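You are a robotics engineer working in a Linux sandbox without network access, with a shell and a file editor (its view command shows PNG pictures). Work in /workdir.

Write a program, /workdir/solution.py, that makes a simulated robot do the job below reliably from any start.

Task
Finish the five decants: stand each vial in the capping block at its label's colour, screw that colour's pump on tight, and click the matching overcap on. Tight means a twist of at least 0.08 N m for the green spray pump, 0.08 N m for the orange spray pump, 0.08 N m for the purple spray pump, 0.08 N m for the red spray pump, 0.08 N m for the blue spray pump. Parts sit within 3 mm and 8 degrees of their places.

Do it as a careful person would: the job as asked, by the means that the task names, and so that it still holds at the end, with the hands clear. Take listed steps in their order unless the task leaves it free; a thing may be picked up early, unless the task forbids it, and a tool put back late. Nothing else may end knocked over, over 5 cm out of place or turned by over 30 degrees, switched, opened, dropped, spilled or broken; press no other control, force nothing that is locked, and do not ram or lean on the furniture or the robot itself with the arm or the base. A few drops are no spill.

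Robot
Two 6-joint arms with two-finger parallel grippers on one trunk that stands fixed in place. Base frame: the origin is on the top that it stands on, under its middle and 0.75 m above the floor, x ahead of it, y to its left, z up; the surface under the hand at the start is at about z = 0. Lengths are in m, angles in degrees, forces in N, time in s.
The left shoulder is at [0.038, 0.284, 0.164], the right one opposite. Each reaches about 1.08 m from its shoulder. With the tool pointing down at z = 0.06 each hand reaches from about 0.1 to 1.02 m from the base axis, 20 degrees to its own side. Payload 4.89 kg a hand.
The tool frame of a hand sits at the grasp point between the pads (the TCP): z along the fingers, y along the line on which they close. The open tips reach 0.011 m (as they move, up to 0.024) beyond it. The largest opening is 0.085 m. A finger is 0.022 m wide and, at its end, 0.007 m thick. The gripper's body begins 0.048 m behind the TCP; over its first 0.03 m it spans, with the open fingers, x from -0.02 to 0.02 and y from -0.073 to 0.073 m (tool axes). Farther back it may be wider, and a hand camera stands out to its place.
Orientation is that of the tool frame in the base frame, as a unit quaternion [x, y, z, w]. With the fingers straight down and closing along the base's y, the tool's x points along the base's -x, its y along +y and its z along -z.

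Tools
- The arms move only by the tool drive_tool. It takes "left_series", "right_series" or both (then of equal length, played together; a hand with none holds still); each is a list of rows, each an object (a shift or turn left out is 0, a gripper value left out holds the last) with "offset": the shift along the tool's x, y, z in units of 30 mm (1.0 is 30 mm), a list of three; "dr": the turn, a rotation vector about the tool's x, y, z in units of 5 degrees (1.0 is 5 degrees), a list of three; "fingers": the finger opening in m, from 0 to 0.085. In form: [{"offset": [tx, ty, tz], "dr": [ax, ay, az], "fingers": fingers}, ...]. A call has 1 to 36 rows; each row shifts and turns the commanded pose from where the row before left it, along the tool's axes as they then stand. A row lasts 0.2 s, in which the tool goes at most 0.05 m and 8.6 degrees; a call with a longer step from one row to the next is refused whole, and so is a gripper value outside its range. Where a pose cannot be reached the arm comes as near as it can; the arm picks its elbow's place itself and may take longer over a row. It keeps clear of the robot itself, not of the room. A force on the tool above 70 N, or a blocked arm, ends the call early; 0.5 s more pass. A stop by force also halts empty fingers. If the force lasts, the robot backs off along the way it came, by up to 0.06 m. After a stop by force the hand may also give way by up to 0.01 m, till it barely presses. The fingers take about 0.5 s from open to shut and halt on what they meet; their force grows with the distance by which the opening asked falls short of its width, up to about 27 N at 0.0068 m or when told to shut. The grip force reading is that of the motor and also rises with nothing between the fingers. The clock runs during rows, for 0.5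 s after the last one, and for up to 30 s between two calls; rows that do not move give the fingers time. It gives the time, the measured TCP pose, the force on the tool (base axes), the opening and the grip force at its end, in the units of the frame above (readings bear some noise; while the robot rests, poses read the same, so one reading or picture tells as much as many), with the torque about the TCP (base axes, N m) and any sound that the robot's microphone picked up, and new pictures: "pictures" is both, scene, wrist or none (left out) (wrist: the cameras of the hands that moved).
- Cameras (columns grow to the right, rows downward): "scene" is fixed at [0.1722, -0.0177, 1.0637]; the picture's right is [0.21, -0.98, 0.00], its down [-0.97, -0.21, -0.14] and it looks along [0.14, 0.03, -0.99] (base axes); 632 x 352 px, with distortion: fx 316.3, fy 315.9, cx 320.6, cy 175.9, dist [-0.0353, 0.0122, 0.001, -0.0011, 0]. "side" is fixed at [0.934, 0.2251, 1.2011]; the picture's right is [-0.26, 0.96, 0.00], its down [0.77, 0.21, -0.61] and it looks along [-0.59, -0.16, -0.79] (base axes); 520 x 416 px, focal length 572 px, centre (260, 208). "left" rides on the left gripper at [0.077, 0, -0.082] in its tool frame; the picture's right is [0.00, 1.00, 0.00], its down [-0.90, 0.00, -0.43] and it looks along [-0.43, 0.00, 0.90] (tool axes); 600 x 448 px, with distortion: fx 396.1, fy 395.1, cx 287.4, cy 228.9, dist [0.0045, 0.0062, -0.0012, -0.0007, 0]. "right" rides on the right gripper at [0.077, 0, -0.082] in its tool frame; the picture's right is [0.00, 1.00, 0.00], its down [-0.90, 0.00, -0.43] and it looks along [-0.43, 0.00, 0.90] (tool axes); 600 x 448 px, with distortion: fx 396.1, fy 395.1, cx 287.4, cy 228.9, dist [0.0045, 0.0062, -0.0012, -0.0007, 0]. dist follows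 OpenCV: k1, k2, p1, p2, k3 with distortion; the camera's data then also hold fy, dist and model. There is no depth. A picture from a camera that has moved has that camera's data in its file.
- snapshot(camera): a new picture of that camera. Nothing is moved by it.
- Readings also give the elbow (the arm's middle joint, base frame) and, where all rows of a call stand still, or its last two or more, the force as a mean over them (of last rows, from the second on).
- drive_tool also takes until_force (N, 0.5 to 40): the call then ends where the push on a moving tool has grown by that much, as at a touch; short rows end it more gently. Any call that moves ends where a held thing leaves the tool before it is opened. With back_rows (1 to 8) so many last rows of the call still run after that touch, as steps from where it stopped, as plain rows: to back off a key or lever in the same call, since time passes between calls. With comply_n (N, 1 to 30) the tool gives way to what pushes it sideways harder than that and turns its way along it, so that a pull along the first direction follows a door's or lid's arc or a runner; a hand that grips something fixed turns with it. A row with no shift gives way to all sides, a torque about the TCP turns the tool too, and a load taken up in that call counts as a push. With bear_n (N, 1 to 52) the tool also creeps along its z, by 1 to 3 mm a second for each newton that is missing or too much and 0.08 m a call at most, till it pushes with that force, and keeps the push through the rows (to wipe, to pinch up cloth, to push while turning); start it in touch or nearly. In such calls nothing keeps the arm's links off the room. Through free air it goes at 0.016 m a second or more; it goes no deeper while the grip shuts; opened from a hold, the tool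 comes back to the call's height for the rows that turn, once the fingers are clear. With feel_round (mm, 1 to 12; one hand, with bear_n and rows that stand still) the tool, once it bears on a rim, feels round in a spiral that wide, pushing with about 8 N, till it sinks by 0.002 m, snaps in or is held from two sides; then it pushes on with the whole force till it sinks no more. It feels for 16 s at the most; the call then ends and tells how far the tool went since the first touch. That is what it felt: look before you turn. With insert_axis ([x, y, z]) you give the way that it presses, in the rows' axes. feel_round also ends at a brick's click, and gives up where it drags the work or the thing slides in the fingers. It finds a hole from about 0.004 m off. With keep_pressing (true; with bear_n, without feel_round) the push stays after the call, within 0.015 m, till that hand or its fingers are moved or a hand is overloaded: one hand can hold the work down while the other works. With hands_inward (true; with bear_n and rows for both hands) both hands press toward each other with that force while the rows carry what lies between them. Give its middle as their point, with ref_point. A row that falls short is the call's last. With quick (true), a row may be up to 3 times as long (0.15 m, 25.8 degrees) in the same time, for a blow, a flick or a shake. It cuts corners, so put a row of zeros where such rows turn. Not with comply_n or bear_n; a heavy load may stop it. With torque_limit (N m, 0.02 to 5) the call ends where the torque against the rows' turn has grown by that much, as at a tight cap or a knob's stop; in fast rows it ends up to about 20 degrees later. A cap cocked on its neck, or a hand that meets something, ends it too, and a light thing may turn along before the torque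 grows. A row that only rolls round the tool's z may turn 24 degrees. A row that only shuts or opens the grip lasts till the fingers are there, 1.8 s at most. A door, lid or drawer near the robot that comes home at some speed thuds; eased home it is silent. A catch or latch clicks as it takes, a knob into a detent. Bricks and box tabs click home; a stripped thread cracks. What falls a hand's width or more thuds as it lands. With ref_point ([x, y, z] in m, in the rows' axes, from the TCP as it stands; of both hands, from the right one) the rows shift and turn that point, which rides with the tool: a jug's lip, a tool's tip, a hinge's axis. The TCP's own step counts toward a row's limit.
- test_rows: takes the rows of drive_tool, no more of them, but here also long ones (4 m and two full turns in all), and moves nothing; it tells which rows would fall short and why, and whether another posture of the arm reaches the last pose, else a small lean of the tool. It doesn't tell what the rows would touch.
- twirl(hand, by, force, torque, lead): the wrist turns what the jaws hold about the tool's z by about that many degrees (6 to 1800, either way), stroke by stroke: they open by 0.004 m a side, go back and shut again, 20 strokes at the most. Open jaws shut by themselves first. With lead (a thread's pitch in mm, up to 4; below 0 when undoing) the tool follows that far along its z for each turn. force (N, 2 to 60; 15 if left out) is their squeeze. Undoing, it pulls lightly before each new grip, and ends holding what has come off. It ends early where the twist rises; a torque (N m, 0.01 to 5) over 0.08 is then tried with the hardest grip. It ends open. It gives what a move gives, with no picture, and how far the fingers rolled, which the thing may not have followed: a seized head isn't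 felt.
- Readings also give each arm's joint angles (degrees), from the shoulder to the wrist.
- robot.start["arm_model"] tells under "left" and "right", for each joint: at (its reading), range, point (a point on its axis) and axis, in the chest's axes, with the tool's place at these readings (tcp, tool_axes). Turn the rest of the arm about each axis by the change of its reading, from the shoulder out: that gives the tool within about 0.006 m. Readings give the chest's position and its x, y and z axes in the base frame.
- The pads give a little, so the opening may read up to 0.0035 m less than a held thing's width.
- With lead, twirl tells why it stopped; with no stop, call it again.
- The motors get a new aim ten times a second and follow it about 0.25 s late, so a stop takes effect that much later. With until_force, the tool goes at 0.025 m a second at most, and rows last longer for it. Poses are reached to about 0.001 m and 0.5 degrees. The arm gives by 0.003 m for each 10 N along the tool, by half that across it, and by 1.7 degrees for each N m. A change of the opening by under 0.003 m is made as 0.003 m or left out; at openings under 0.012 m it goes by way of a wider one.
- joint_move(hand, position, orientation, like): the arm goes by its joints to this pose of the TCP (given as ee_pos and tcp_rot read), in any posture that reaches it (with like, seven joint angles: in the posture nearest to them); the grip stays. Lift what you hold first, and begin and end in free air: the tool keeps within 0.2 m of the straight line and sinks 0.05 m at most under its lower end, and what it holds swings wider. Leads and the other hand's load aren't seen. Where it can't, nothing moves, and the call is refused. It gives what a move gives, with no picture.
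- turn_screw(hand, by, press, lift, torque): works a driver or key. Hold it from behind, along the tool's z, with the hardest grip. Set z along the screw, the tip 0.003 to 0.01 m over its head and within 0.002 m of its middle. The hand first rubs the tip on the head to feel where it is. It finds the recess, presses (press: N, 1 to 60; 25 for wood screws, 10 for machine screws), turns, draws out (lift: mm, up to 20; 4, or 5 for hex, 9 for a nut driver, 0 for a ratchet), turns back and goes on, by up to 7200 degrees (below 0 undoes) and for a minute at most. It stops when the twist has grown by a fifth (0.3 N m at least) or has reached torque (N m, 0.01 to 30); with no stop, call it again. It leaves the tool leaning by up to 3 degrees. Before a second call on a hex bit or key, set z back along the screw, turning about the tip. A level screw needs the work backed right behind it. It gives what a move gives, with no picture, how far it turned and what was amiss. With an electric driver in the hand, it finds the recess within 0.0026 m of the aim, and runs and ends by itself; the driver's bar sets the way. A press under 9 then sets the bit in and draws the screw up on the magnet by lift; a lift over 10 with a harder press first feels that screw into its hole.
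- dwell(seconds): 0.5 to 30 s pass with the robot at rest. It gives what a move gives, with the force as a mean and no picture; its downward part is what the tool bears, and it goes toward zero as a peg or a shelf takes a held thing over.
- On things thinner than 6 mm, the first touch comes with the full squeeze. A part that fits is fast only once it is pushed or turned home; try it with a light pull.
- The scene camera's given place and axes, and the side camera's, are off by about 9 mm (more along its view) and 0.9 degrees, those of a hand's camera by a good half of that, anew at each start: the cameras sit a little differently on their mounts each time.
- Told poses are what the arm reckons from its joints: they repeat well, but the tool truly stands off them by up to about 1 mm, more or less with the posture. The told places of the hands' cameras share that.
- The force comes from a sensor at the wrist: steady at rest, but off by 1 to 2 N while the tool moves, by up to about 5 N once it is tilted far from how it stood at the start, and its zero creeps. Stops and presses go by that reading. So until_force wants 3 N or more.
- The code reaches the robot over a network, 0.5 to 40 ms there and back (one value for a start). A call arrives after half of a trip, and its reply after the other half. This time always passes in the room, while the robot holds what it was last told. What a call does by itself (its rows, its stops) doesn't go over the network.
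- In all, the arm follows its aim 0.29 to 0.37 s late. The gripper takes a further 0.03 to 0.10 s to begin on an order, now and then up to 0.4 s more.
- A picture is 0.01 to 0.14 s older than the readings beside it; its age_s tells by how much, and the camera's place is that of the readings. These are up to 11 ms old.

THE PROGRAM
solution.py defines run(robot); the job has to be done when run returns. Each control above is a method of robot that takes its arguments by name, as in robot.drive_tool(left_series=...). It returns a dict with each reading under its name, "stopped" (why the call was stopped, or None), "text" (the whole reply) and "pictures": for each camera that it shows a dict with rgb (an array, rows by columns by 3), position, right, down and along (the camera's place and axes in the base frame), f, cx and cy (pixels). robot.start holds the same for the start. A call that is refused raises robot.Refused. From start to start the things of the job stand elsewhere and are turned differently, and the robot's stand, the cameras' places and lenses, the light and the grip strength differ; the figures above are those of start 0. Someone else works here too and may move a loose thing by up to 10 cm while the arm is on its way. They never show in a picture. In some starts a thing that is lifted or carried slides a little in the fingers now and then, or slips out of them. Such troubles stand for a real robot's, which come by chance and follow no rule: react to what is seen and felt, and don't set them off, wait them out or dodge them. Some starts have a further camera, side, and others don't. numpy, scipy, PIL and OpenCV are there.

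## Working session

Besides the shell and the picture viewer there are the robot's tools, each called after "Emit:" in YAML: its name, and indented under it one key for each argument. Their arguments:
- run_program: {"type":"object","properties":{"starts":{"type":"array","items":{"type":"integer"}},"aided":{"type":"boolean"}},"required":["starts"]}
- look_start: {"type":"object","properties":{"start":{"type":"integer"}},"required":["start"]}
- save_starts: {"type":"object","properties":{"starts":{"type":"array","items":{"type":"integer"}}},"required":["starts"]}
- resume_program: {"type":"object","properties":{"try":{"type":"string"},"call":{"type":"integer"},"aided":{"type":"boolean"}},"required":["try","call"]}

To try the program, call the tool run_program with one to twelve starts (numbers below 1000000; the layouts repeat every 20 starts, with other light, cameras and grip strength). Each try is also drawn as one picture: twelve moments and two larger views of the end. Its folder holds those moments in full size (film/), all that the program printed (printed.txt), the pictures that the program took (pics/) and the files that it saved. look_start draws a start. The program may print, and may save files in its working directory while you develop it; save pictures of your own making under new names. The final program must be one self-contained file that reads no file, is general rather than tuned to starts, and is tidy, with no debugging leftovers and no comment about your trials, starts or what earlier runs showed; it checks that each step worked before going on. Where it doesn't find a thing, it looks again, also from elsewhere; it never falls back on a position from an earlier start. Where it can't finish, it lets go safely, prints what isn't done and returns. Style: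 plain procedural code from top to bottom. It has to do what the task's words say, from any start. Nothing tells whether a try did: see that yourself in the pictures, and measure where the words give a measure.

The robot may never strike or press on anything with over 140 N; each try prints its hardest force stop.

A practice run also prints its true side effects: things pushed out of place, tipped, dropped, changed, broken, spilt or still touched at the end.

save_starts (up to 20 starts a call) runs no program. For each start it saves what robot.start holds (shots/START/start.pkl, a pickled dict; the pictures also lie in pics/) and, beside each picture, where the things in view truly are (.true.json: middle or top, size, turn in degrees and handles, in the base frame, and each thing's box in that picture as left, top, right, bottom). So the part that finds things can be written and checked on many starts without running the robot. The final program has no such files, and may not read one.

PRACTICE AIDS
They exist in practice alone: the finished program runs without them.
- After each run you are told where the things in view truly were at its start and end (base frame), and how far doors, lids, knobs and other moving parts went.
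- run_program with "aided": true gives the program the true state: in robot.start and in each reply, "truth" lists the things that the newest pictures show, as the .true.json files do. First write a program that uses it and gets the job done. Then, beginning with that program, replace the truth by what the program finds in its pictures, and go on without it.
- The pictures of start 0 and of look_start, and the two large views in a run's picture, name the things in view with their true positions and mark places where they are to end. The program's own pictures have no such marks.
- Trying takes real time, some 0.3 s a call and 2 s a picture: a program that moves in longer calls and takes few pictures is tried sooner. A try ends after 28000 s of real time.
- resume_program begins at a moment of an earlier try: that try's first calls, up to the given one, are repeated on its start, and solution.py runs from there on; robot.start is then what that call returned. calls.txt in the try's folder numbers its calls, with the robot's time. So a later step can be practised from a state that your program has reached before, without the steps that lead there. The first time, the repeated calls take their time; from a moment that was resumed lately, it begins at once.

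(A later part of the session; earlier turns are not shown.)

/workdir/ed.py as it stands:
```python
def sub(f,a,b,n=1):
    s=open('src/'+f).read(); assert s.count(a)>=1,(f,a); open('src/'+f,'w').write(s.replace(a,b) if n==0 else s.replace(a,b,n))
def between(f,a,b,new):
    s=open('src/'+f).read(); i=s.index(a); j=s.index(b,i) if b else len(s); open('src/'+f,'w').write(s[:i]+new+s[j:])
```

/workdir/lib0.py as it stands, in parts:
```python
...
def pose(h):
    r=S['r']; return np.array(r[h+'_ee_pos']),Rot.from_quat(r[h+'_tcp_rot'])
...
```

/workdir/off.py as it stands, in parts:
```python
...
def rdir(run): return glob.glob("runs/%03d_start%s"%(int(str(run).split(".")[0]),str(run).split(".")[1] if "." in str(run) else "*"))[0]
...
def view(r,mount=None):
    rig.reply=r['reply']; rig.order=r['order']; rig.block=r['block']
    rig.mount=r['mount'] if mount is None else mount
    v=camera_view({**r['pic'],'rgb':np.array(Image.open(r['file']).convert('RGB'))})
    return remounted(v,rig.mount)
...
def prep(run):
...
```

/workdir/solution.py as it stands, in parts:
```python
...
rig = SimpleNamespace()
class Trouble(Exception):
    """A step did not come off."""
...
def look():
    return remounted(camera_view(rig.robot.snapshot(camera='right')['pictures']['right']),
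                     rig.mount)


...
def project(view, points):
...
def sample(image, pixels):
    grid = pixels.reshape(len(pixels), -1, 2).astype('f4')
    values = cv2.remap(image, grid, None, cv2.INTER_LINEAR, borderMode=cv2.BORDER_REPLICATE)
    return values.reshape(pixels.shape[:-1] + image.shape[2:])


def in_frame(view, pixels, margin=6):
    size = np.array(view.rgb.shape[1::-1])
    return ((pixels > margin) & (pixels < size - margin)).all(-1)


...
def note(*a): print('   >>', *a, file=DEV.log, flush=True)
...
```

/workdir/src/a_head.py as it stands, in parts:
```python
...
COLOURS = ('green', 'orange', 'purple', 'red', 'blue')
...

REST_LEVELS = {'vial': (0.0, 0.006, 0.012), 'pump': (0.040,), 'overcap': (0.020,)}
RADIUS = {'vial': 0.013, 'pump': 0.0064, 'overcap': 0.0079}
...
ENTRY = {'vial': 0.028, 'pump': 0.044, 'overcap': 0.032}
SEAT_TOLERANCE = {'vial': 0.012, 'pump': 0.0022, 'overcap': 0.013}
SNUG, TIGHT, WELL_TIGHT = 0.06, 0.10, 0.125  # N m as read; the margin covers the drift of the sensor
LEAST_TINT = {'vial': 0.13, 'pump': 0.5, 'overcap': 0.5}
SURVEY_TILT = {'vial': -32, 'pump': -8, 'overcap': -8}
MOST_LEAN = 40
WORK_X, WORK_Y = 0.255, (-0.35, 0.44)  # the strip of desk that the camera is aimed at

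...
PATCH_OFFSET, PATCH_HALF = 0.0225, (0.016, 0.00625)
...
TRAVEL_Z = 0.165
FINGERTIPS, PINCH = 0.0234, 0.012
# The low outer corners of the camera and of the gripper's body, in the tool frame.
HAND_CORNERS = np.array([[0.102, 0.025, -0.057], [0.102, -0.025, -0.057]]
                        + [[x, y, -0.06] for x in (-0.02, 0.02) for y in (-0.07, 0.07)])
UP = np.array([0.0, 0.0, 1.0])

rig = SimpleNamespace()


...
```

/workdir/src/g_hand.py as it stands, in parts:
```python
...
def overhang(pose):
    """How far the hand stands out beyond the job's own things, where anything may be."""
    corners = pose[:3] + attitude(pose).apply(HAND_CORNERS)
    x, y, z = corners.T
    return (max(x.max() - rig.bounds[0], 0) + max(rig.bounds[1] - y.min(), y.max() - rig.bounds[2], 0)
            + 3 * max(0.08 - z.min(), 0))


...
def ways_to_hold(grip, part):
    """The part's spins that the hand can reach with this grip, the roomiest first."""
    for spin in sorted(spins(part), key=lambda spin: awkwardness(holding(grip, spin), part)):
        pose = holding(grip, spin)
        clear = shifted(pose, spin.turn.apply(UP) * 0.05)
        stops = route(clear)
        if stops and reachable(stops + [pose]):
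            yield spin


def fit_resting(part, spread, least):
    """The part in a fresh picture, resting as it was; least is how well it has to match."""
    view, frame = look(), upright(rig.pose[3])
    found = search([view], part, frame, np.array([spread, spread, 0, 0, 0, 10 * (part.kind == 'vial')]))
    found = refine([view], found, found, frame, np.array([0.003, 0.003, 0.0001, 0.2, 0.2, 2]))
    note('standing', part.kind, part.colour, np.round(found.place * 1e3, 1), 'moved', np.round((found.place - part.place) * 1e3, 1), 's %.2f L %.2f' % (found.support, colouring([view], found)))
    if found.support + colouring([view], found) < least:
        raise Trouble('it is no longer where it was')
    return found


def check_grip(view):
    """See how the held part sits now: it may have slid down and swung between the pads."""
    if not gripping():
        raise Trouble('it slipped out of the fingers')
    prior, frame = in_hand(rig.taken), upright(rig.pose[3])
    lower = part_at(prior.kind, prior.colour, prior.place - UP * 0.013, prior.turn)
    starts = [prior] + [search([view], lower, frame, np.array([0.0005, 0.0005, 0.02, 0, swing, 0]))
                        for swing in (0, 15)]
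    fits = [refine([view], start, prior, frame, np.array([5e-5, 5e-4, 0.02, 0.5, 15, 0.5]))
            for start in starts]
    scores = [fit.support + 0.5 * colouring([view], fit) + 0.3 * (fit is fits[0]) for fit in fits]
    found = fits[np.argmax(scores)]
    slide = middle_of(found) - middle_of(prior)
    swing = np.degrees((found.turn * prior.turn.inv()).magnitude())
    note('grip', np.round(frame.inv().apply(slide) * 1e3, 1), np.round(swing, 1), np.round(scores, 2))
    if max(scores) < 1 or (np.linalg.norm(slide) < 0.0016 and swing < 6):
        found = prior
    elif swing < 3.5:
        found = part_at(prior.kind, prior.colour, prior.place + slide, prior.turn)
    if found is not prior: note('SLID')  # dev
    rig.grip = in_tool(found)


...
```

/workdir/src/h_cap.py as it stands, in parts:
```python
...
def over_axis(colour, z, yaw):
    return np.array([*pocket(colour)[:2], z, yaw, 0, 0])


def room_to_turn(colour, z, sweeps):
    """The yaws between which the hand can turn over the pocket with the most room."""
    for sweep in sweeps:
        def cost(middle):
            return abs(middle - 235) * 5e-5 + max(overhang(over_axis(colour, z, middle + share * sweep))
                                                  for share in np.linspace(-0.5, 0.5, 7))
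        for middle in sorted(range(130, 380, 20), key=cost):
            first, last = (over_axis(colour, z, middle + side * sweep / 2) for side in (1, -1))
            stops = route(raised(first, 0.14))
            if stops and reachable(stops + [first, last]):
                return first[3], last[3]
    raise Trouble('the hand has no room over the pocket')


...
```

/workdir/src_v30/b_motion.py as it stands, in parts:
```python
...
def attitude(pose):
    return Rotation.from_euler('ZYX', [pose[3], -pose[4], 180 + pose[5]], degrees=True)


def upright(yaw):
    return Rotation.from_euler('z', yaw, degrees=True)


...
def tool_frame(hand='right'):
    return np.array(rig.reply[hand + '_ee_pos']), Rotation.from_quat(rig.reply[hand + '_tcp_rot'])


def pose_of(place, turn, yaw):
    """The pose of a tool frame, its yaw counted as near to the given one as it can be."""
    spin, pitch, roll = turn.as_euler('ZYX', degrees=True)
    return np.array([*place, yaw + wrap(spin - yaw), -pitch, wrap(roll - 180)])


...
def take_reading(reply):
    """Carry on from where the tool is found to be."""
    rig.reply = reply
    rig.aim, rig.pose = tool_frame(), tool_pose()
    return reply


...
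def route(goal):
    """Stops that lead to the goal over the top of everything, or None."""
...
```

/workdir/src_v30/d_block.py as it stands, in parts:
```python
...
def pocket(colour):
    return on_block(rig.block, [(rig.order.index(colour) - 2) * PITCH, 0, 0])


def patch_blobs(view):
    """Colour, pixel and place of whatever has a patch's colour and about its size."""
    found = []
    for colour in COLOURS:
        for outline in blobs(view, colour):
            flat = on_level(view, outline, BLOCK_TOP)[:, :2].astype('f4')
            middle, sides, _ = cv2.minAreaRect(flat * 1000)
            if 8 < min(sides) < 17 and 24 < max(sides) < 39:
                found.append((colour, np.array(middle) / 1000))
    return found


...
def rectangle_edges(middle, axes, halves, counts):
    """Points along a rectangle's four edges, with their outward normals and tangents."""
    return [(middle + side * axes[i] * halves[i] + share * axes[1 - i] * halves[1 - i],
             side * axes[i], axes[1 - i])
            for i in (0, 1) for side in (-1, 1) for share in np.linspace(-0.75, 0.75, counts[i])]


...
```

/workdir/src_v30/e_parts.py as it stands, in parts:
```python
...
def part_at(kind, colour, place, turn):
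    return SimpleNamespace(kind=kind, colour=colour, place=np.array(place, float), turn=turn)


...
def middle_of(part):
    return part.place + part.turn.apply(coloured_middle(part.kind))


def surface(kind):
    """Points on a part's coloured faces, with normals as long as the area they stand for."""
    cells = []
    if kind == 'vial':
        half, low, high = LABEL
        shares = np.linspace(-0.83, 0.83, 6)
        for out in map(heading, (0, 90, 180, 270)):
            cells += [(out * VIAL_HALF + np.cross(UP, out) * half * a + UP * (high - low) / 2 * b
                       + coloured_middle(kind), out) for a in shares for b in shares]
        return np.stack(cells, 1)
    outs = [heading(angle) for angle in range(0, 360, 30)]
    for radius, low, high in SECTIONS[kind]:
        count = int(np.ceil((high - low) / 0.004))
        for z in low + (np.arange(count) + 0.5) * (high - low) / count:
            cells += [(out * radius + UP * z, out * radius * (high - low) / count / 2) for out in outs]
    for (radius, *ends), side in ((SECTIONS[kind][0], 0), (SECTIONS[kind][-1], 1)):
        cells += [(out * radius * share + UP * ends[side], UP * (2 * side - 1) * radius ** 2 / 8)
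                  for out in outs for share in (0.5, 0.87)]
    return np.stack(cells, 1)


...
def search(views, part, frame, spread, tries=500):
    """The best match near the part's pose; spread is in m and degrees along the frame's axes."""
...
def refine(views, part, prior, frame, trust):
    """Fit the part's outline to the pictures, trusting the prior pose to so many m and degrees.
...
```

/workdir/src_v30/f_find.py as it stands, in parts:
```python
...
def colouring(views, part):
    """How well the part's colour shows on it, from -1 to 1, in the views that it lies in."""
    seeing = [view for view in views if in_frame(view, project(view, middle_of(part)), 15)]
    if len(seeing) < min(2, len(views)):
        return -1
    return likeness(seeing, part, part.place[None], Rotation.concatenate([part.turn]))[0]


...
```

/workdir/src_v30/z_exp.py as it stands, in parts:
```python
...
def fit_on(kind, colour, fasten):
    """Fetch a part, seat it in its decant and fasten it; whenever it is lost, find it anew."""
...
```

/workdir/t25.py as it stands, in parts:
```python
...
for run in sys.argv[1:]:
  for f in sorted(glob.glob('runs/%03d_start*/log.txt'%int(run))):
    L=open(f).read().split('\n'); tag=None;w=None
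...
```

View /workdir/v/a.png

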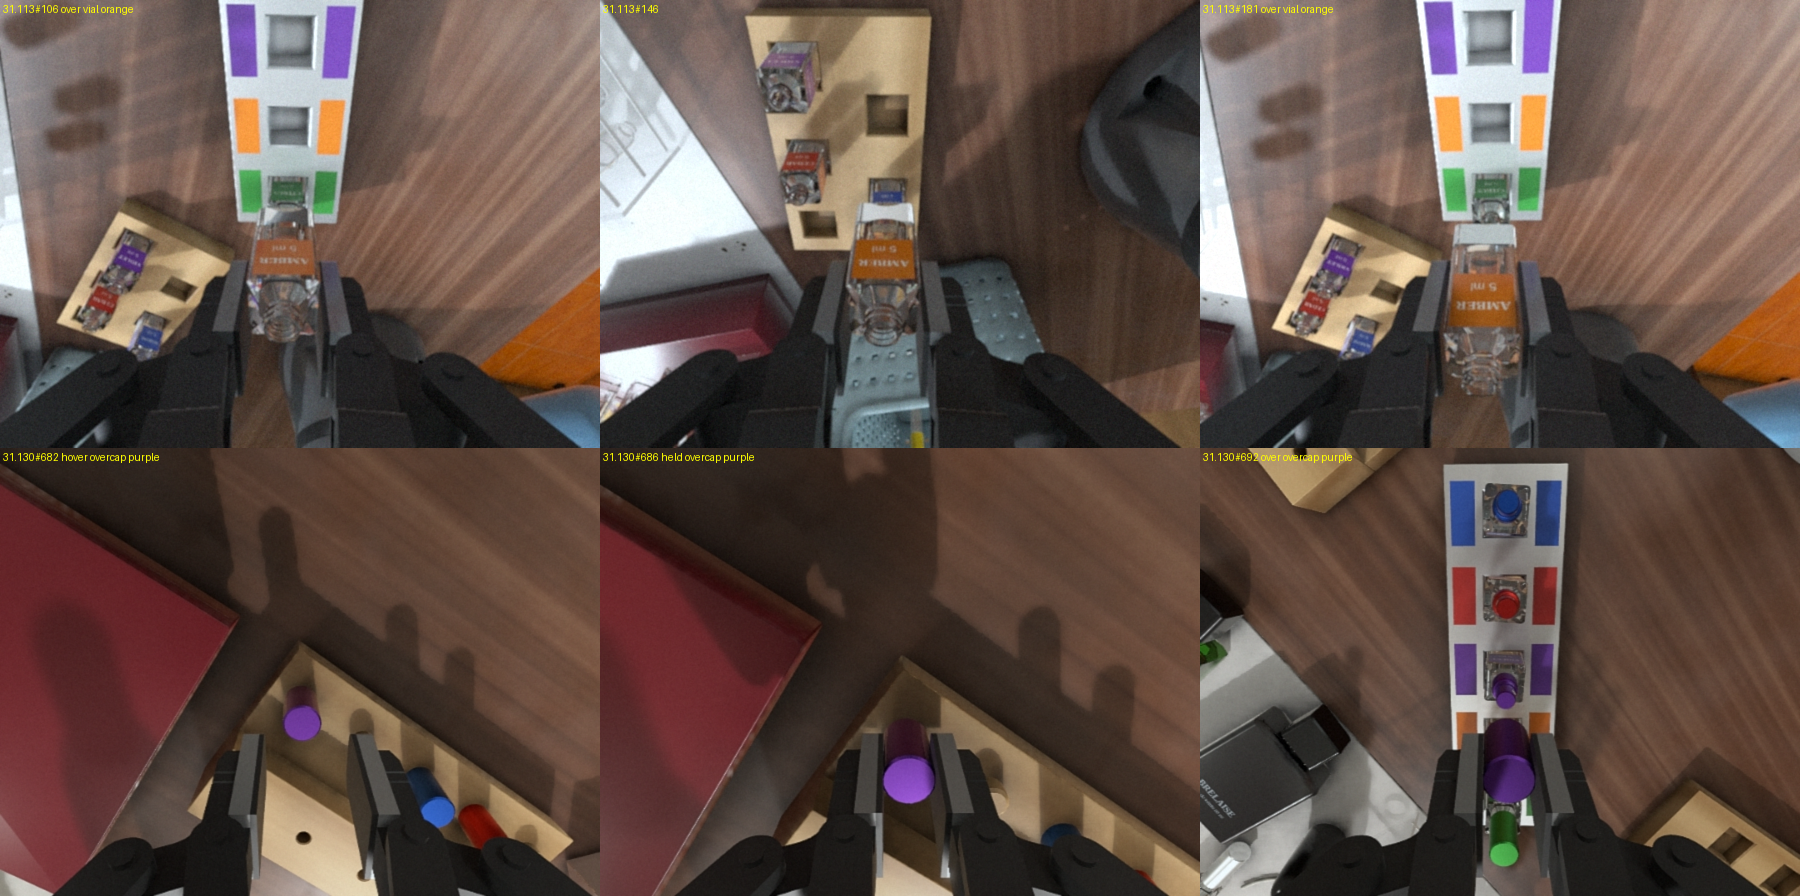

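```bash
cd /workdir && cat > t27.py <<'E'
from off import *
import re,multiprocessing as mp
def job(run):
    R=prep(run); L=open(rdir(run)+'/log.txt').read().split('\n'); out=[]
    for r in R:
        if not r['tag'].startswith(('hover','held')): continue
        i=next(k for k,l in enumerate(L) if l.startswith('#%d pic'%r['n']))
        m=re.search(r'standing (\S+) (\S+) \[(.*?)\] moved \[(.*?)\] s (\S+) L (\S+)',L[i+1])
        if not m: continue
        p=np.array(m[3].split(),float)/1e3; mv=np.array(m[4].split(),float)/1e3
        v=view(r); yaw=pose_of(*tool_frame(),250)[3]; frame=upright(yaw)
        part=part_at(m[1],m[2],p-mv,upright(yaw))
        f=refine([v],part,part,frame,np.array([0.003,0.003,0.0001,0.2,0.2,2]))
        out.append((run,r['n'],r['tag'],float(m[5]),float(m[6]),f.support,colouring([v],f),frame.inv().apply(mv)[:2]*1e3,frame.inv().apply(f.place-part.place)[:2]*1e3))
    return out
runs=[re.sub(r'runs/0(\d+)_start',r'\1.',d) for d in sorted(glob.glob('runs/029*')+glob.glob('runs/03[01]*'))]
with mp.Pool(4) as P: res=sum(P.map(job,runs),[])
print(len(res))
for x in res:
    if np.linalg.norm(x[7]-x[8])>0.7: print(*x[:3],'search s%.2f L%.2f | prior s%.2f L%.2f'%x[3:7],x[7],x[8])
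E
nproc; python t27.py
```

```text
2
990
29.112 134 held vial purple search s0.54 L0.97 | prior s0.71 L0.98 [ 0.24 -0.53] [-0.82 -0.6 ]
29.113 601 held overcap blue search s0.55 L0.88 | prior s0.74 L0.87 [-0.35  0.22] [-0.28 -0.63]
29.115 73 held vial green search s0.43 L0.69 | prior s0.68 L0.66 [-3.04  0.39] [0.34 0.53]
29.116 621 held overcap blue search s0.51 L0.88 | prior s0.62 L0.85 [-0.37  0.63] [-0.16 -0.78]
29.118 180 hover vial blue search s0.75 L0.90 | prior s0.79 L0.92 [ 0.43 -0.11] [-0.47 -0.25]
29.119 69 hover vial green search s0.64 L0.96 | prior s0.82 L0.97 [1.04 0.41] [ 0.5  -0.06]
29.119 73 held vial green search s0.57 L0.95 | prior s0.79 L0.96 [-0.35  0.73] [-0.81  0.14]
29.120 129 hover vial purple search s0.71 L0.98 | prior s0.82 L0.98 [-0.  -0.1] [ 0.1 -1.8]
29.120 133 held vial purple search s0.82 L0.97 | prior s0.79 L0.64 [ 0.3 -1.2] [0.26 0.03]
29.122 126 hover vial purple search s0.71 L0.97 | prior s0.89 L0.98 [0.16 0.16] [-0.93 -0.04]
29.122 130 held vial purple search s0.43 L0.97 | prior s0.71 L0.96 [0.06 0.13] [-1.1   0.32]
30.124 760 held overcap red search s0.56 L0.71 | prior s0.56 L0.69 [-1.5  -0.27] [-0.37 -0.52]
30.128 126 hover vial purple search s0.75 L0.98 | prior s0.68 L0.97 [ 0.01 -0.54] [-0.82 -1.82]
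30.128 130 held vial purple search s0.64 L0.96 | prior s0.86 L0.94 [-0.8  -0.46] [-1.73 -1.79]
30.130 263 held pump orange search s0.72 L0.75 | prior s0.33 L0.60 [ 0.03 -1.91] [ 0.03 -0.15]
30.130 990 hover overcap purple search s0.40 L0.41 | prior s0.78 L0.28 [-3.8  -0.87] [ 0.56 -0.64]
30.130 994 held overcap purple search s0.62 L0.59 | prior s0.37 L0.59 [ 3.6 -0.7] [ 0.82 -0.81]
30.132 127 hover vial purple search s0.68 L0.96 | prior s1.00 L0.97 [0.31 0.07] [-0.55 -0.16]
30.133 623 held overcap blue search s0.47 L0.88 | prior s0.62 L0.86 [0.12 1.42] [0.12 0.33]
30.141 546 held overcap purple search s0.14 L0.90 | prior s0.75 L0.86 [-0.23 -0.79] [-0.53  0.27]
30.141 621 held overcap purple search s0.36 L0.90 | prior s0.75 L0.87 [-0.32 -1.48] [-0.36 -0.16]
30.141 696 held overcap purple search s0.36 L0.92 | prior s0.63 L0.88 [-0.58 -1.01] [-0.49  0.44]
31.112 133 hover vial purple search s0.68 L0.93 | prior s0.79 L0.96 [0.74 0.33] [-0.07  0.42]
31.112 137 held vial purple search s0.61 L0.97 | prior s0.71 L0.97 [ 0.39 -0.15] [-0.95 -0.2 ]
31.113 705 held overcap blue search s0.45 L0.84 | prior s0.70 L0.84 [0.78 0.35] [ 0.95 -0.36]
31.116 675 held overcap blue search s0.42 L0.88 | prior s0.63 L0.86 [0.25 1.14] [ 0.28 -0.19]
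31.128 129 hover vial purple search s0.68 L0.98 | prior s0.75 L0.96 [-0.17 -0.47] [-0.91 -1.98]
31.128 133 held vial purple search s0.68 L0.95 | prior s0.64 L0.87 [-0.44 -1.01] [-1.25 -1.5 ]
31.130 682 hover overcap purple search s0.40 L0.40 | prior s0.75 L0.27 [-4.24  0.67] [-0.41  0.98]
```

```bash
cd /workdir && python - <<'E'
from ed import *
sub('g_hand.py',"if max(scores) < 1 or","if max(scores) < 0.5 or")
between('g_hand.py','def fit_resting','def check_grip','''def fit_resting(part, spread, least):
    """The part in a fresh picture, resting as it was; least is how well it has to match."""
    view, frame = look(), upright(rig.pose[3])
    spreads = [spread, spread, 0, 0, 0, 10 * (part.kind == 'vial')]
    fits = [refine([view], start, start, frame, [0.003, 0.003, 0.0001, 0.2, 0.2, 2])
            for start in (part, search([view], part, frame, spreads))]
    scores = [fit.support + colouring([view], fit) for fit in fits]
    found = fits[np.argmax(scores)]  # dev
    note('standing', part.kind, part.colour, np.round(found.place * 1e3, 1), 'moved', np.round((found.place - part.place) * 1e3, 1), 's %.2f L %.2f' % (found.support, colouring([view], found)))
    if max(scores) < least:
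        raise Trouble('it is no longer where it was')
    return fits[np.argmax(scores)]


''')
import re
for f in ('g_hand.py','f_find.py'):
    s=open('src/'+f).read()
    s=re.sub(r'(frame|level), np\.array\((\[[^\]]*\])\)',r'\1, \2',s)
    open('src/'+f,'w').write(s)
E
grep -n "search(\|refine(" src/*.py; cat src/z_exp.py | tail -50; ./build.sh z_main final; awk 'length>100{print FILENAME": "FNR": "length": "$0}' solution.py
```

```text
src/e_parts.py:82:def search(views, part, frame, spread, tries=500):
src/e_parts.py:96:def refine(views, part, prior, frame, trust):
src/f_find.py:52:    found = search(views, guess, level, [0.014, 0.014, 0.014, 0, 0, 45 * (kind == 'vial')])
src/f_find.py:53:    found = refine(views, found, found, level, [0.003, 0.003, 0.003, 0.3, 0.3, 10])
src/f_find.py:58:    return refine(views, prior, prior, level, [0.003, 0.003, 0.0001, 0.2, 0.2, 10])
src/f_find.py:65:    found = search(views, guess, level, [0.014, 0.014, 0.014, 45, 45, 45 * (kind == 'vial')],
src/f_find.py:67:    found = search(views, found, level, [0.003, 0.003, 0.003, 12, 12, 12])
src/f_find.py:68:    found = refine(views, found, found, level, [0.003, 0.003, 0.003, 10, 10, 10])
src/g_hand.py:81:    fits = [refine([view], start, start, frame, [0.003, 0.003, 0.0001, 0.2, 0.2, 2])
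src/g_hand.py:82:            for start in (part, search([view], part, frame, spreads))]
src/g_hand.py:97:    starts = [prior] + [search([view], lower, frame, [0.0005, 0.0005, 0.02, 0, swing, 0])
src/g_hand.py:99:    fits = [refine([view], start, prior, frame, [5e-5, 5e-4, 0.02, 0.5, 15, 0.5])
        try:
            if (kind, colour) in rig.loose:
                pick(kind, colour)
                place(kind, colour)
                del rig.loose[kind, colour]
            if not shows_in_place(kind, colour):
                raise Trouble('it does not show in its place')
            if fasten:
                fasten(colour)
            return rig.placed.append((kind, colour))
        except (Trouble, rig.robot.Refused) as trouble:
            print('%s %s: %s' % (colour, kind, trouble))
            note('TROUBLE', trouble)
            back_off()
            if tries_left:
                find_again(kind, colour)


def run(robot):
    rig.robot, rig.loose, rig.placed, rig.grip, rig.snapped = robot, {}, [], None, False
    take_reading(robot.start)
    FAKE = np.random.default_rng(int(abs(rig.pose[2]) * 1e5))
    try:
        make_room()
        calibrate()
        note('mount', np.round(rig.mount[:3] * 1e3, 2), np.round(np.degrees(rig.mount[3:]), 2), np.round(rig.block, 4), rig.order)
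        take_stock()
        for kind, below, fasten in (('vial', None, None), ('pump', 'vial', screw_on),
                                    ('overcap', 'pump', click_on)):
            for colour in COLOURS:
                if below is None or (below, colour) in rig.placed:
                    note('=====', kind, colour)
                    if colour == 'green':
                        a = FAKE.uniform(0, 6.28); d = FAKE.uniform(0.03, 0.1) * np.array([0.6 * np.cos(a), np.sin(a), 0]); t = upright(FAKE.uniform(-20, 20))
                        ps = [p for p in rig.loose.values() if p.kind == kind]; c = np.mean([p.place for p in ps], 0)
                        for p in ps: p.place = c + t.apply(p.place - c) + d; p.turn = t * p.turn
                        note('NOTE fake parts', np.round(d * 1e3))
                    if colour == 'red':
                        a = FAKE.uniform(0, 6.28); d = FAKE.uniform(0.03, 0.1) * np.array([0.6 * np.cos(a), np.sin(a), 0, 0]); d[3] = FAKE.uniform(-20, 20)
                        rig.block = rig.block + d
                        note('NOTE fake block', np.round(d * [1e3, 1e3, 1, 1]))
                    fit_on(kind, colour, fasten)
        travel(viewpoint(rig.block[:3], 230, -10, 0.3), fingers=0.085)
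        tag('end'); look()  # dev
    except (Trouble, robot.Refused) as trouble:
        print('Stopped:', trouble)
        note('STOPPED', trouble)
    undone = ['%s %s' % (colour, kind) for colour in COLOURS for kind in GRASPS
              if (kind, colour) not in rig.placed]
    print('Not done: ' + ', '.join(undone) if undone else 'All five decants are finished.')
solution.py: 39: 101: SNUG, TIGHT, WELL_TIGHT = 0.06, 0.10, 0.125  # N m as read; the margin covers the drift of the sensor
solution.py: 201: 101:     """Go to the goal or to a touch, slowly for the last so many m down; tells whether it touched."""
solution.py: 404: 103:         points, normals, tangents = np.stack(rectangle_edges(middle, np.eye(3), PATCH_HALF, (3, 7)), 1)
solution.py: 466: 103:     shades = np.concatenate([sample(view.rgb, project(view, grey))[in_frame(view, project(view, grey))]
solution.py: 544: 103:             cells += [(out * radius + UP * z, out * radius * (high - low) / count / 2) for out in outs]
solution.py: 602: 102:         turns = Rotation.from_rotvec(frame.apply(steps[:, 3:] * spread[3:]), degrees=True) * part.turn
solution.py: 622: 101:         return np.concatenate([((project(view, turn.apply(points) + place) - pixels) * across).sum(1)
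solution.py: 768: 104:     return part_at(part.kind, part.colour, turn.inv().apply(part.place - place), turn.inv() * part.turn)
solution.py: 812: 102:     return (max(x.max() - rig.bounds[0], 0) + max(rig.bounds[1] - y.min(), y.max() - rig.bounds[2], 0)
solution.py: 980: 104:             return abs(middle - 235) * 5e-5 + max(overhang(over_axis(colour, z, middle + share * sweep))
solution.py: 1062: 106:     spots = np.array([part.place for part in rig.loose.values()] + [pocket(colour) for colour in COLOURS])
```

```bash
cd /workdir && python - <<'E'
from ed import *
sub('a_head.py',"SNUG, TIGHT, WELL_TIGHT = 0.06, 0.10, 0.125  # N m as read; the margin covers the drift of the sensor",
"# Twists in N m as the wrist reads them; the margin over 0.08 covers the sensor's drift.\nSNUG, TIGHT, WELL_TIGHT = 0.06, 0.10, 0.125")
sub('a_head.py',"SEAT_TOLERANCE = {","# A part that stops within this height of its seat is on its way in and can be let go.\nSEAT_TOLERANCE = {")
sub('a_head.py',"LEAST_TINT = {","# How strong a seated part's colour has to show, and the tilt of the hand that looks for it.\nLEAST_TINT = {")
sub('a_head.py',"MOST_LEAN = 40\n","MOST_LEAN = 40  # degrees; a part that leans more cannot be stood up again\n")
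sub('a_head.py',"REST_LEVELS = {","# The levels at which loose parts stand: on the desk, in the rack, the block or the tray.\nREST_LEVELS = {")
sub('a_head.py',"FINGERTIPS, PINCH = 0.0234, 0.012\n","FINGERTIPS, PINCH = 0.0234, 0.012  # beyond the TCP: the shut tips, and the spot that grips\n")
sub('a_head.py',"rig = SimpleNamespace()\n","rig = SimpleNamespace()  # the robot, its last reply and all that is known of the desk\n")
sub('b_motion.py','"""Go to the goal or to a touch, slowly for the last so many m down; tells whether it touched."""','"""Go to the goal or to a touch, slowly for the last so many m; tells whether it touched."""')
sub('d_block.py',"""        points, normals, tangents = np.stack(rectangle_edges(middle, np.eye(3), PATCH_HALF, (3, 7)), 1)
""","""        edges = rectangle_edges(middle, np.eye(3), PATCH_HALF, (3, 7))
        points, normals, tangents = np.stack(edges, 1)
""")
sub('d_block.py',"""    shades = np.concatenate([sample(view.rgb, project(view, grey))[in_frame(view, project(view, grey))]
                             for view in views])
""","""    spots = [(view, project(view, grey)) for view in views]
    shades = np.concatenate([sample(view.rgb, at)[in_frame(view, at)] for view, at in spots])
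""")
sub('d_block.py','"""Colour, pixel and place of whatever','"""Colour and place of whatever')
sub('e_parts.py',"""        count = int(np.ceil((high - low) / 0.004))
        for z in low + (np.arange(count) + 0.5) * (high - low) / count:
            cells += [(out * radius + UP * z, out * radius * (high - low) / count / 2) for out in outs]
""","""        band = (high - low) / np.ceil((high - low) / 0.004)
        for z in np.arange(low + band / 2, high, band):
            cells += [(out * radius + UP * z, out * radius * band / 2) for out in outs]
""")
sub('e_parts.py',"""        turns = Rotation.from_rotvec(frame.apply(steps[:, 3:] * spread[3:]), degrees=True) * part.turn
        places = middle_of(part) + frame.apply(steps[:, :3] * spread[:3]) - turns.apply(middle)
""","""        changes = steps * spread
        turns = Rotation.from_rotvec(frame.apply(changes[:, 3:]), degrees=True) * part.turn
        places = middle_of(part) + frame.apply(changes[:, :3]) - turns.apply(middle)
""")
sub('e_parts.py',"""        return np.concatenate([((project(view, turn.apply(points) + place) - pixels) * across).sum(1)
                               for view, points, pixels, across in found] + [x])
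""","""        misses = [((project(view, turn.apply(points) + place) - pixels) * across).sum(1)
                  for view, points, pixels, across in found]
        return np.concatenate(misses + [x])
""")
sub('g_hand.py',"""    return part_at(part.kind, part.colour, turn.inv().apply(part.place - place), turn.inv() * part.turn)
""","""    back = turn.inv()
    return part_at(part.kind, part.colour, back.apply(part.place - place), back * part.turn)
""")
sub('g_hand.py',"""    corners = pose[:3] + attitude(pose).apply(HAND_CORNERS)
    x, y, z = corners.T
    return (max(x.max() - rig.bounds[0], 0) + max(rig.bounds[1] - y.min(), y.max() - rig.bounds[2], 0)
            + 3 * max(0.08 - z.min(), 0))
""","""    x, y, z = (pose[:3] + attitude(pose).apply(HAND_CORNERS)).T
    front, right, left = rig.bounds
    return (max(x.max() - front, 0) + max(right - y.min(), y.max() - left, 0)
            + 3 * max(0.08 - z.min(), 0))
""")
between('h_cap.py',"    for sweep in sweeps:","            stops = route(","""    def cost(middle):
        yaws = middle + np.linspace(-0.5, 0.5, 7) * sweep
        return max(overhang(over_axis(colour, z, yaw)) for yaw in yaws) + abs(middle - 235) * 5e-5

    for sweep in sweeps:
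        for middle in sorted(range(130, 380, 20), key=cost):
            first, last = (over_axis(colour, z, middle + side * sweep / 2) for side in (1, -1))
""")
sub('z_main.py',"""    spots = np.array([part.place for part in rig.loose.values()] + [pocket(colour) for colour in COLOURS])
    rig.bounds = spots[:, 0].max() + 0.04, spots[:, 1].min() - 0.02, spots[:, 1].max() + 0.02
""","""    x, y, _ = np.array([part.place for part in rig.loose.values()] + [*map(pocket, COLOURS)]).T
    rig.bounds = x.max() + 0.04, y.min() - 0.02, y.max() + 0.02
""")
s=open('src/z_main.py').read(); e=open('src/z_exp.py').read()
fake=e[e.index("                    if colour == 'green':"):e.index("                    fit_on(kind, colour, fasten)")]
s=s.replace("                    fit_on(kind, colour, fasten)",fake+"                    fit_on(kind, colour, fasten)").replace("    take_reading(robot.start)\n","    take_reading(robot.start)\n    FAKE = np.random.default_rng(int(abs(rig.pose[2]) * 1e5))\n")
open('src/z_exp.py','w').write(s)
E
./build.sh z_main final; awk 'length>100{print FILENAME": "FNR": "length": "$0}' solution.py; python - <<'E'
import sys; sys.path.insert(0,'/workdir')
import solution as S, numpy as np
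ns={}
exec(''.join(open('/workdir/src_v30/'+f).read() for f in ('a_head.py','b_motion.py','e_parts.py')),ns)
for k in ('vial','pump','overcap'): print(k, np.abs(S.surface(k)-ns['surface'](k)).max())
E
./build.sh z_exp
```

```text
vial 0.0
pump 3.469446951953614e-18
overcap 3.469446951953614e-18
```

Emit:
run_program:
  starts: [113,130,124,105,118,141]

```text
start 113: the program ran to its end; ended at 990 s after 756 calls; force stops 0; side effects: none; picture: runs/032_start113/film.png
truly, at the start (base frame, m): capping block middle [0.22, 0.138, 0.016], turned -73.0 degrees; citrus decant vial middle [0.316, 0.414, 0.034], turned -107.0 degrees; amber decant vial middle [0.246, 0.351, 0.034], turned -107.0 degrees; violet decant vial middle [0.283, 0.31, 0.034], turned -107.0 degrees; cedar decant vial middle [0.3, 0.362, 0.034], turned -107.0 degrees; marine decant vial middle [0.262, 0.402, 0.034], turned -107.0 degrees; green spray pump middle [0.253, -0.106, 0.036], turned -95.0 degrees; green overcap middle [0.201, -0.139, 0.034], turned -95.0 degrees; orange spray pump middle [0.247, -0.18, 0.036], turned -95.0 degrees; orange overcap middle [0.21, -0.028, 0.034], turned -95.0 degrees; purple spray pump middle [0.26, -0.033, 0.036], turned -95.0 degrees; purple overcap middle [0.197, -0.176, 0.034], turned -95.0 degrees; red spray pump middle [0.25, -0.143, 0.036], turned -95.0 degrees; red overcap middle [0.207, -0.065, 0.034], turned -95.0 degrees; blue spray pump middle [0.257, -0.069, 0.036], turned -95.0 degrees; blue overcap middle [0.204, -0.102, 0.034], turned -95.0 degrees
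truly, at the end (base frame, m): capping block middle [0.22, 0.138, 0.016], turned -73.0 degrees; citrus decant vial middle [0.194, 0.22, 0.04], turned -165.0 degrees; amber decant vial middle [0.207, 0.179, 0.04], turned -75.0 degrees; violet decant vial middle [0.22, 0.138, 0.04], turned -75.0 degrees; cedar decant vial middle [0.233, 0.097, 0.04], turned -75.0 degrees; marine decant vial middle [0.245, 0.056, 0.04], turned -75.0 degrees; green spray pump middle [0.194, 0.22, 0.056], turned -89.0 degrees; green overcap middle [0.194, 0.22, 0.073], turned 2.0 degrees; orange spray pump middle [0.207, 0.179, 0.056], turned 50.0 degrees; orange overcap middle [0.207, 0.179, 0.073], turned -99.0 degrees; purple spray pump middle [0.22, 0.138, 0.056], turned -87.0 degrees; purple overcap middle [0.22, 0.138, 0.073], turned 63.0 degrees; red spray pump middle [0.233, 0.097, 0.056], turned 7.0 degrees; red overcap middle [0.233, 0.097, 0.074], turned -87.0 degrees; blue spray pump middle [0.245, 0.056, 0.056], turned -102.0 degrees; blue overcap middle [0.245, 0.056, 0.073], turned -74.0 degrees
green vial: it is no longer where it was
orange vial: it is no longer where it was
green pump: it is no longer where it was
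green overcap: it is no longer where it was
All five decants are finished.

start 130: the program ran to its end; ended at 967 s after 1231 calls; force stops 0; side effects: none; picture: runs/032_start130/film.png
truly, at the start (base frame, m): capping block middle [0.247, 0.015, 0.016], turned -127.0 degrees; citrus decant vial middle [0.218, 0.313, 0.034], turned -72.0 degrees; amber decant vial middle [0.198, 0.221, 0.034], turned -72.0 degrees; violet decant vial middle [0.252, 0.21, 0.034], turned -72.0 degrees; cedar decant vial middle [0.235, 0.261, 0.034], turned -72.0 degrees; marine decant vial middle [0.181, 0.272, 0.034], turned -72.0 degrees; green spray pump middle [0.259, -0.214, 0.036], turned -92.0 degrees; green overcap middle [0.208, -0.249, 0.034], turned -92.0 degrees; orange spray pump middle [0.256, -0.288, 0.036], turned -92.0 degrees; orange overcap middle [0.212, -0.138, 0.034], turned -92.0 degrees; purple spray pump middle [0.262, -0.14, 0.036], turned -92.0 degrees; purple overcap middle [0.206, -0.286, 0.034], turned -92.0 degrees; red spray pump middle [0.258, -0.251, 0.036], turned -92.0 degrees; red overcap middle [0.21, -0.175, 0.034], turned -92.0 degrees; blue spray pump middle [0.26, -0.177, 0.036], turned -92.0 degrees; blue overcap middle [0.209, -0.212, 0.034], turned -92.0 degrees
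truly, at the end (base frame, m): capping block middle [0.248, 0.015, 0.016], turned -127.0 degrees; citrus decant vial middle [0.3, 0.083, 0.04], turned 140.0 degrees; amber decant vial middle [0.274, 0.049, 0.04], turned -40.0 degrees; violet decant vial middle [0.248, 0.015, 0.04], turned -130.0 degrees; cedar decant vial middle [0.222, -0.019, 0.04], turned -40.0 degrees; marine decant vial middle [0.196, -0.054, 0.04], turned -130.0 degrees; green spray pump middle [0.3, 0.083, 0.056], turned -126.0 degrees; green overcap middle [0.3, 0.083, 0.073], turned -41.0 degrees; orange spray pump middle [0.274, 0.049, 0.056], turned 41.0 degrees; orange overcap middle [0.274, 0.049, 0.073], turned -100.0 degrees; purple spray pump middle [0.248, 0.015, 0.056], turned -102.0 degrees; purple overcap middle [0.248, 0.015, 0.073], turned -79.0 degrees; red spray pump middle [0.222, -0.019, 0.056], turned 18.0 degrees; red overcap middle [0.222, -0.019, 0.073], turned -97.0 degrees; blue spray pump middle [0.196, -0.054, 0.056], turned -94.0 degrees; blue overcap middle [0.196, -0.054, 0.073], turned -100.0 degrees
green vial: it is no longer where it was
green pump: it is no longer where it was
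orange pump: it is no longer where it was
green overcap: it is no longer where it was
All five decants are finished.

start 124: the program ran to its end; ended at 957 s after 747 calls; force stops 0; side effects: none; picture: runs/032_start124/film.png
truly, at the start (base frame, m): capping block middle [0.202, 0.043, 0.016], turned -148.0 degrees; citrus decant vial middle [0.309, 0.392, 0.028], turned -170.0 degrees; amber decant vial middle [0.197, 0.267, 0.034], turned -96.0 degrees; violet decant vial middle [0.242, 0.235, 0.034], turned -96.0 degrees; cedar decant vial middle [0.248, 0.289, 0.034], turned -96.0 degrees; marine decant vial middle [0.203, 0.321, 0.034], turned -96.0 degrees; green spray pump middle [0.259, -0.159, 0.036], turned -92.0 degrees; green overcap middle [0.207, -0.195, 0.034], turned -92.0 degrees; orange spray pump middle [0.256, -0.233, 0.036], turned -92.0 degrees; orange overcap middle [0.211, -0.084, 0.034], turned -92.0 degrees; purple spray pump middle [0.261, -0.086, 0.036], turned -92.0 degrees; purple overcap middle [0.206, -0.232, 0.034], turned -92.0 degrees; red spray pump middle [0.257, -0.196, 0.036], turned -92.0 degrees; red overcap middle [0.21, -0.121, 0.034], turned -92.0 degrees; blue spray pump middle [0.26, -0.123, 0.036], turned -92.0 degrees; blue overcap middle [0.209, -0.158, 0.034], turned -92.0 degrees
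truly, at the end (base frame, m): capping block middle [0.202, 0.042, 0.016], turned -148.0 degrees; citrus decant vial middle [0.275, 0.088, 0.04], turned 119.0 degrees; amber decant vial middle [0.239, 0.065, 0.04], turned -151.0 degrees; violet decant vial middle [0.203, 0.042, 0.04], turned -149.0 degrees; cedar decant vial middle [0.166, 0.019, 0.04], turned -151.0 degrees; marine decant vial middle [0.129, -0.003, 0.04], turned -151.0 degrees; green spray pump middle [0.275, 0.088, 0.056], turned -71.0 degrees; green overcap middle [0.275, 0.088, 0.073], turned 22.0 degrees; orange spray pump middle [0.239, 0.065, 0.056], turned 69.0 degrees; orange overcap middle [0.239, 0.065, 0.073], turned -84.0 degrees; purple spray pump middle [0.203, 0.042, 0.056], turned -82.0 degrees; purple overcap middle [0.203, 0.042, 0.074], turned 52.0 degrees; red spray pump middle [0.166, 0.019, 0.056], turned 30.0 degrees; red overcap middle [0.166, 0.019, 0.073], turned -77.0 degrees; blue spray pump middle [0.129, -0.003, 0.056], turned -83.0 degrees; blue overcap middle [0.129, -0.003, 0.073], turned -73.0 degrees
green vial: it is no longer where it was
green pump: it is no longer where it was
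green overcap: it is no longer where it was
All five decants are finished.

start 105: the program ran to its end; ended at 982 s after 736 calls; force stops 0; side effects: none; picture: runs/032_start105/film.png
truly, at the start (base frame, m): capping block middle [0.215, 0.059, 0.016], turned 157.0 degrees; citrus decant vial middle [0.266, 0.37, 0.034], turned -65.0 degrees; amber decant vial middle [0.258, 0.276, 0.034], turned -65.0 degrees; violet decant vial middle [0.313, 0.272, 0.034], turned -65.0 degrees; cedar decant vial middle [0.29, 0.321, 0.034], turned -65.0 degrees; marine decant vial middle [0.235, 0.325, 0.034], turned -65.0 degrees; green spray pump middle [0.253, -0.146, 0.036], turned -82.0 degrees; green overcap middle [0.209, -0.189, 0.034], turned -82.0 degrees; orange spray pump middle [0.263, -0.219, 0.036], turned -82.0 degrees; orange overcap middle [0.194, -0.079, 0.034], turned -82.0 degrees; purple spray pump middle [0.243, -0.072, 0.036], turned -82.0 degrees; purple overcap middle [0.214, -0.226, 0.034], turned -82.0 degrees; red spray pump middle [0.258, -0.182, 0.036], turned -82.0 degrees; red overcap middle [0.199, -0.116, 0.034], turned -82.0 degrees; blue spray pump middle [0.248, -0.109, 0.036], turned -82.0 degrees; blue overcap middle [0.204, -0.152, 0.034], turned -82.0 degrees
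truly, at the end (base frame, m): capping block middle [0.215, 0.059, 0.016], turned 157.0 degrees; citrus decant vial middle [0.295, 0.026, 0.04], turned 155.0 degrees; amber decant vial middle [0.255, 0.043, 0.04], turned -116.0 degrees; violet decant vial middle [0.215, 0.059, 0.04], turned -115.0 degrees; cedar decant vial middle [0.176, 0.076, 0.04], turned -116.0 degrees; marine decant vial middle [0.136, 0.092, 0.04], turned 155.0 degrees; green spray pump middle [0.295, 0.026, 0.056], turned -99.0 degrees; green overcap middle [0.295, 0.026, 0.073], turned -13.0 degrees; orange spray pump middle [0.255, 0.043, 0.056], turned 64.0 degrees; orange overcap middle [0.255, 0.043, 0.074], turned -79.0 degrees; purple spray pump middle [0.215, 0.059, 0.056], turned -87.0 degrees; purple overcap middle [0.215, 0.059, 0.073], turned 39.0 degrees; red spray pump middle [0.176, 0.076, 0.056], turned 23.0 degrees; red overcap middle [0.176, 0.076, 0.073], turned -73.0 degrees; blue spray pump middle [0.136, 0.092, 0.056], turned -82.0 degrees; blue overcap middle [0.136, 0.092, 0.073], turned -56.0 degrees
green vial: it is no longer where it was
green pump: it is no longer where it was
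green overcap: it is no longer where it was
All five decants are finished.

start 118: the program ran to its end; ended at 891 s after 803 calls; force stops 0; side effects: none; picture: runs/032_start118/film.png
truly, at the start (base frame, m): capping block middle [0.238, 0.075, 0.016], turned 9.0 degrees; citrus decant vial middle [0.255, 0.313, 0.034], turned -101.0 degrees; amber decant vial middle [0.192, 0.243, 0.034], turned -101.0 degrees; violet decant vial middle [0.234, 0.207, 0.034], turned -101.0 degrees; cedar decant vial middle [0.245, 0.26, 0.034], turned -101.0 degrees; marine decant vial middle [0.203, 0.296, 0.034], turned -101.0 degrees; green spray pump middle [0.269, -0.138, 0.036], turned -83.0 degrees; green overcap middle [0.224, -0.181, 0.034], turned -83.0 degrees; orange spray pump middle [0.278, -0.212, 0.036], turned -83.0 degrees; orange overcap middle [0.211, -0.071, 0.034], turned -83.0 degrees; purple spray pump middle [0.26, -0.065, 0.036], turned -83.0 degrees; purple overcap middle [0.229, -0.218, 0.034], turned -83.0 degrees; red spray pump middle [0.274, -0.175, 0.036], turned -83.0 degrees; red overcap middle [0.215, -0.108, 0.034], turned -83.0 degrees; blue spray pump middle [0.265, -0.102, 0.036], turned -83.0 degrees; blue overcap middle [0.22, -0.145, 0.034], turned -83.0 degrees
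truly, at the end (base frame, m): capping block middle [0.239, 0.074, 0.016], turned 8.0 degrees; citrus decant vial middle [0.154, 0.062, 0.04], turned -84.0 degrees; amber decant vial middle [0.197, 0.068, 0.04], turned -174.0 degrees; violet decant vial middle [0.239, 0.074, 0.04], turned -174.0 degrees; cedar decant vial middle [0.282, 0.08, 0.04], turned -174.0 degrees; marine decant vial middle [0.324, 0.087, 0.04], turned -174.0 degrees; green spray pump middle [0.154, 0.062, 0.056], turned -84.0 degrees; green overcap middle [0.154, 0.062, 0.073], turned 36.0 degrees; orange spray pump middle [0.197, 0.068, 0.056], turned 71.0 degrees; orange overcap middle [0.197, 0.068, 0.073], turned -77.0 degrees; purple spray pump middle [0.239, 0.074, 0.056], turned -79.0 degrees; purple overcap middle [0.239, 0.074, 0.073], turned 74.0 degrees; red spray pump middle [0.282, 0.08, 0.056], turned 51.0 degrees; red overcap middle [0.282, 0.08, 0.074], turned -84.0 degrees; blue spray pump middle [0.324, 0.087, 0.056], turned -126.0 degrees; blue overcap middle [0.324, 0.087, 0.073], turned -136.0 degrees
green vial: it is no longer where it was
green pump: it is no longer where it was
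green overcap: it is no longer where it was
All five decants are finished.

start 141: the program ran to its end; ended at 886 s after 731 calls; force stops 0; side effects: none; picture: runs/032_start141/film.png
truly, at the start (base frame, m): capping block middle [0.193, 0.03, 0.016], turned -28.0 degrees; citrus decant vial middle [0.316, 0.367, 0.034], turned -90.0 degrees; amber decant vial middle [0.269, 0.286, 0.034], turned -90.0 degrees; violet decant vial middle [0.317, 0.259, 0.034], turned -90.0 degrees; cedar decant vial middle [0.317, 0.313, 0.034], turned -90.0 degrees; marine decant vial middle [0.268, 0.34, 0.034], turned -90.0 degrees; green spray pump middle [0.256, -0.161, 0.036], turned -90.0 degrees; green overcap middle [0.206, -0.198, 0.034], turned -90.0 degrees; orange spray pump middle [0.256, -0.235, 0.036], turned -90.0 degrees; orange overcap middle [0.206, -0.087, 0.034], turned -90.0 degrees; purple spray pump middle [0.256, -0.087, 0.036], turned -90.0 degrees; purple overcap middle [0.206, -0.235, 0.034], turned -90.0 degrees; red spray pump middle [0.256, -0.198, 0.036], turned -90.0 degrees; red overcap middle [0.206, -0.124, 0.034], turned -90.0 degrees; blue spray pump middle [0.256, -0.124, 0.036], turned -90.0 degrees; blue overcap middle [0.206, -0.161, 0.034], turned -90.0 degrees
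truly, at the end (base frame, m): capping block middle [0.193, 0.03, 0.016], turned -28.0 degrees; citrus decant vial middle [0.118, 0.071, 0.04], turned -121.0 degrees; amber decant vial middle [0.156, 0.051, 0.04], turned 149.0 degrees; violet decant vial middle [0.194, 0.03, 0.04], turned -121.0 degrees; cedar decant vial middle [0.231, 0.01, 0.04], turned -121.0 degrees; marine decant vial middle [0.269, -0.011, 0.04], turned 149.0 degrees; green spray pump middle [0.118, 0.071, 0.056], turned -65.0 degrees; green overcap middle [0.118, 0.071, 0.073], turned 35.0 degrees; orange spray pump middle [0.156, 0.051, 0.056], turned 67.0 degrees; orange overcap middle [0.156, 0.051, 0.073], turned -74.0 degrees; purple spray pump middle [0.194, 0.03, 0.056], turned -81.0 degrees; purple overcap middle [0.194, 0.03, 0.073], turned 64.0 degrees; red spray pump middle [0.231, 0.01, 0.056], turned 37.0 degrees; red overcap middle [0.231, 0.01, 0.073], turned -80.0 degrees; blue spray pump middle [0.269, -0.011, 0.056], turned -86.0 degrees; blue overcap middle [0.269, -0.011, 0.073], turned -70.0 degrees
green vial: it is no longer where it was
green pump: it is no longer where it was
green overcap: it is no longer where it was
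All five decants are finished.
```

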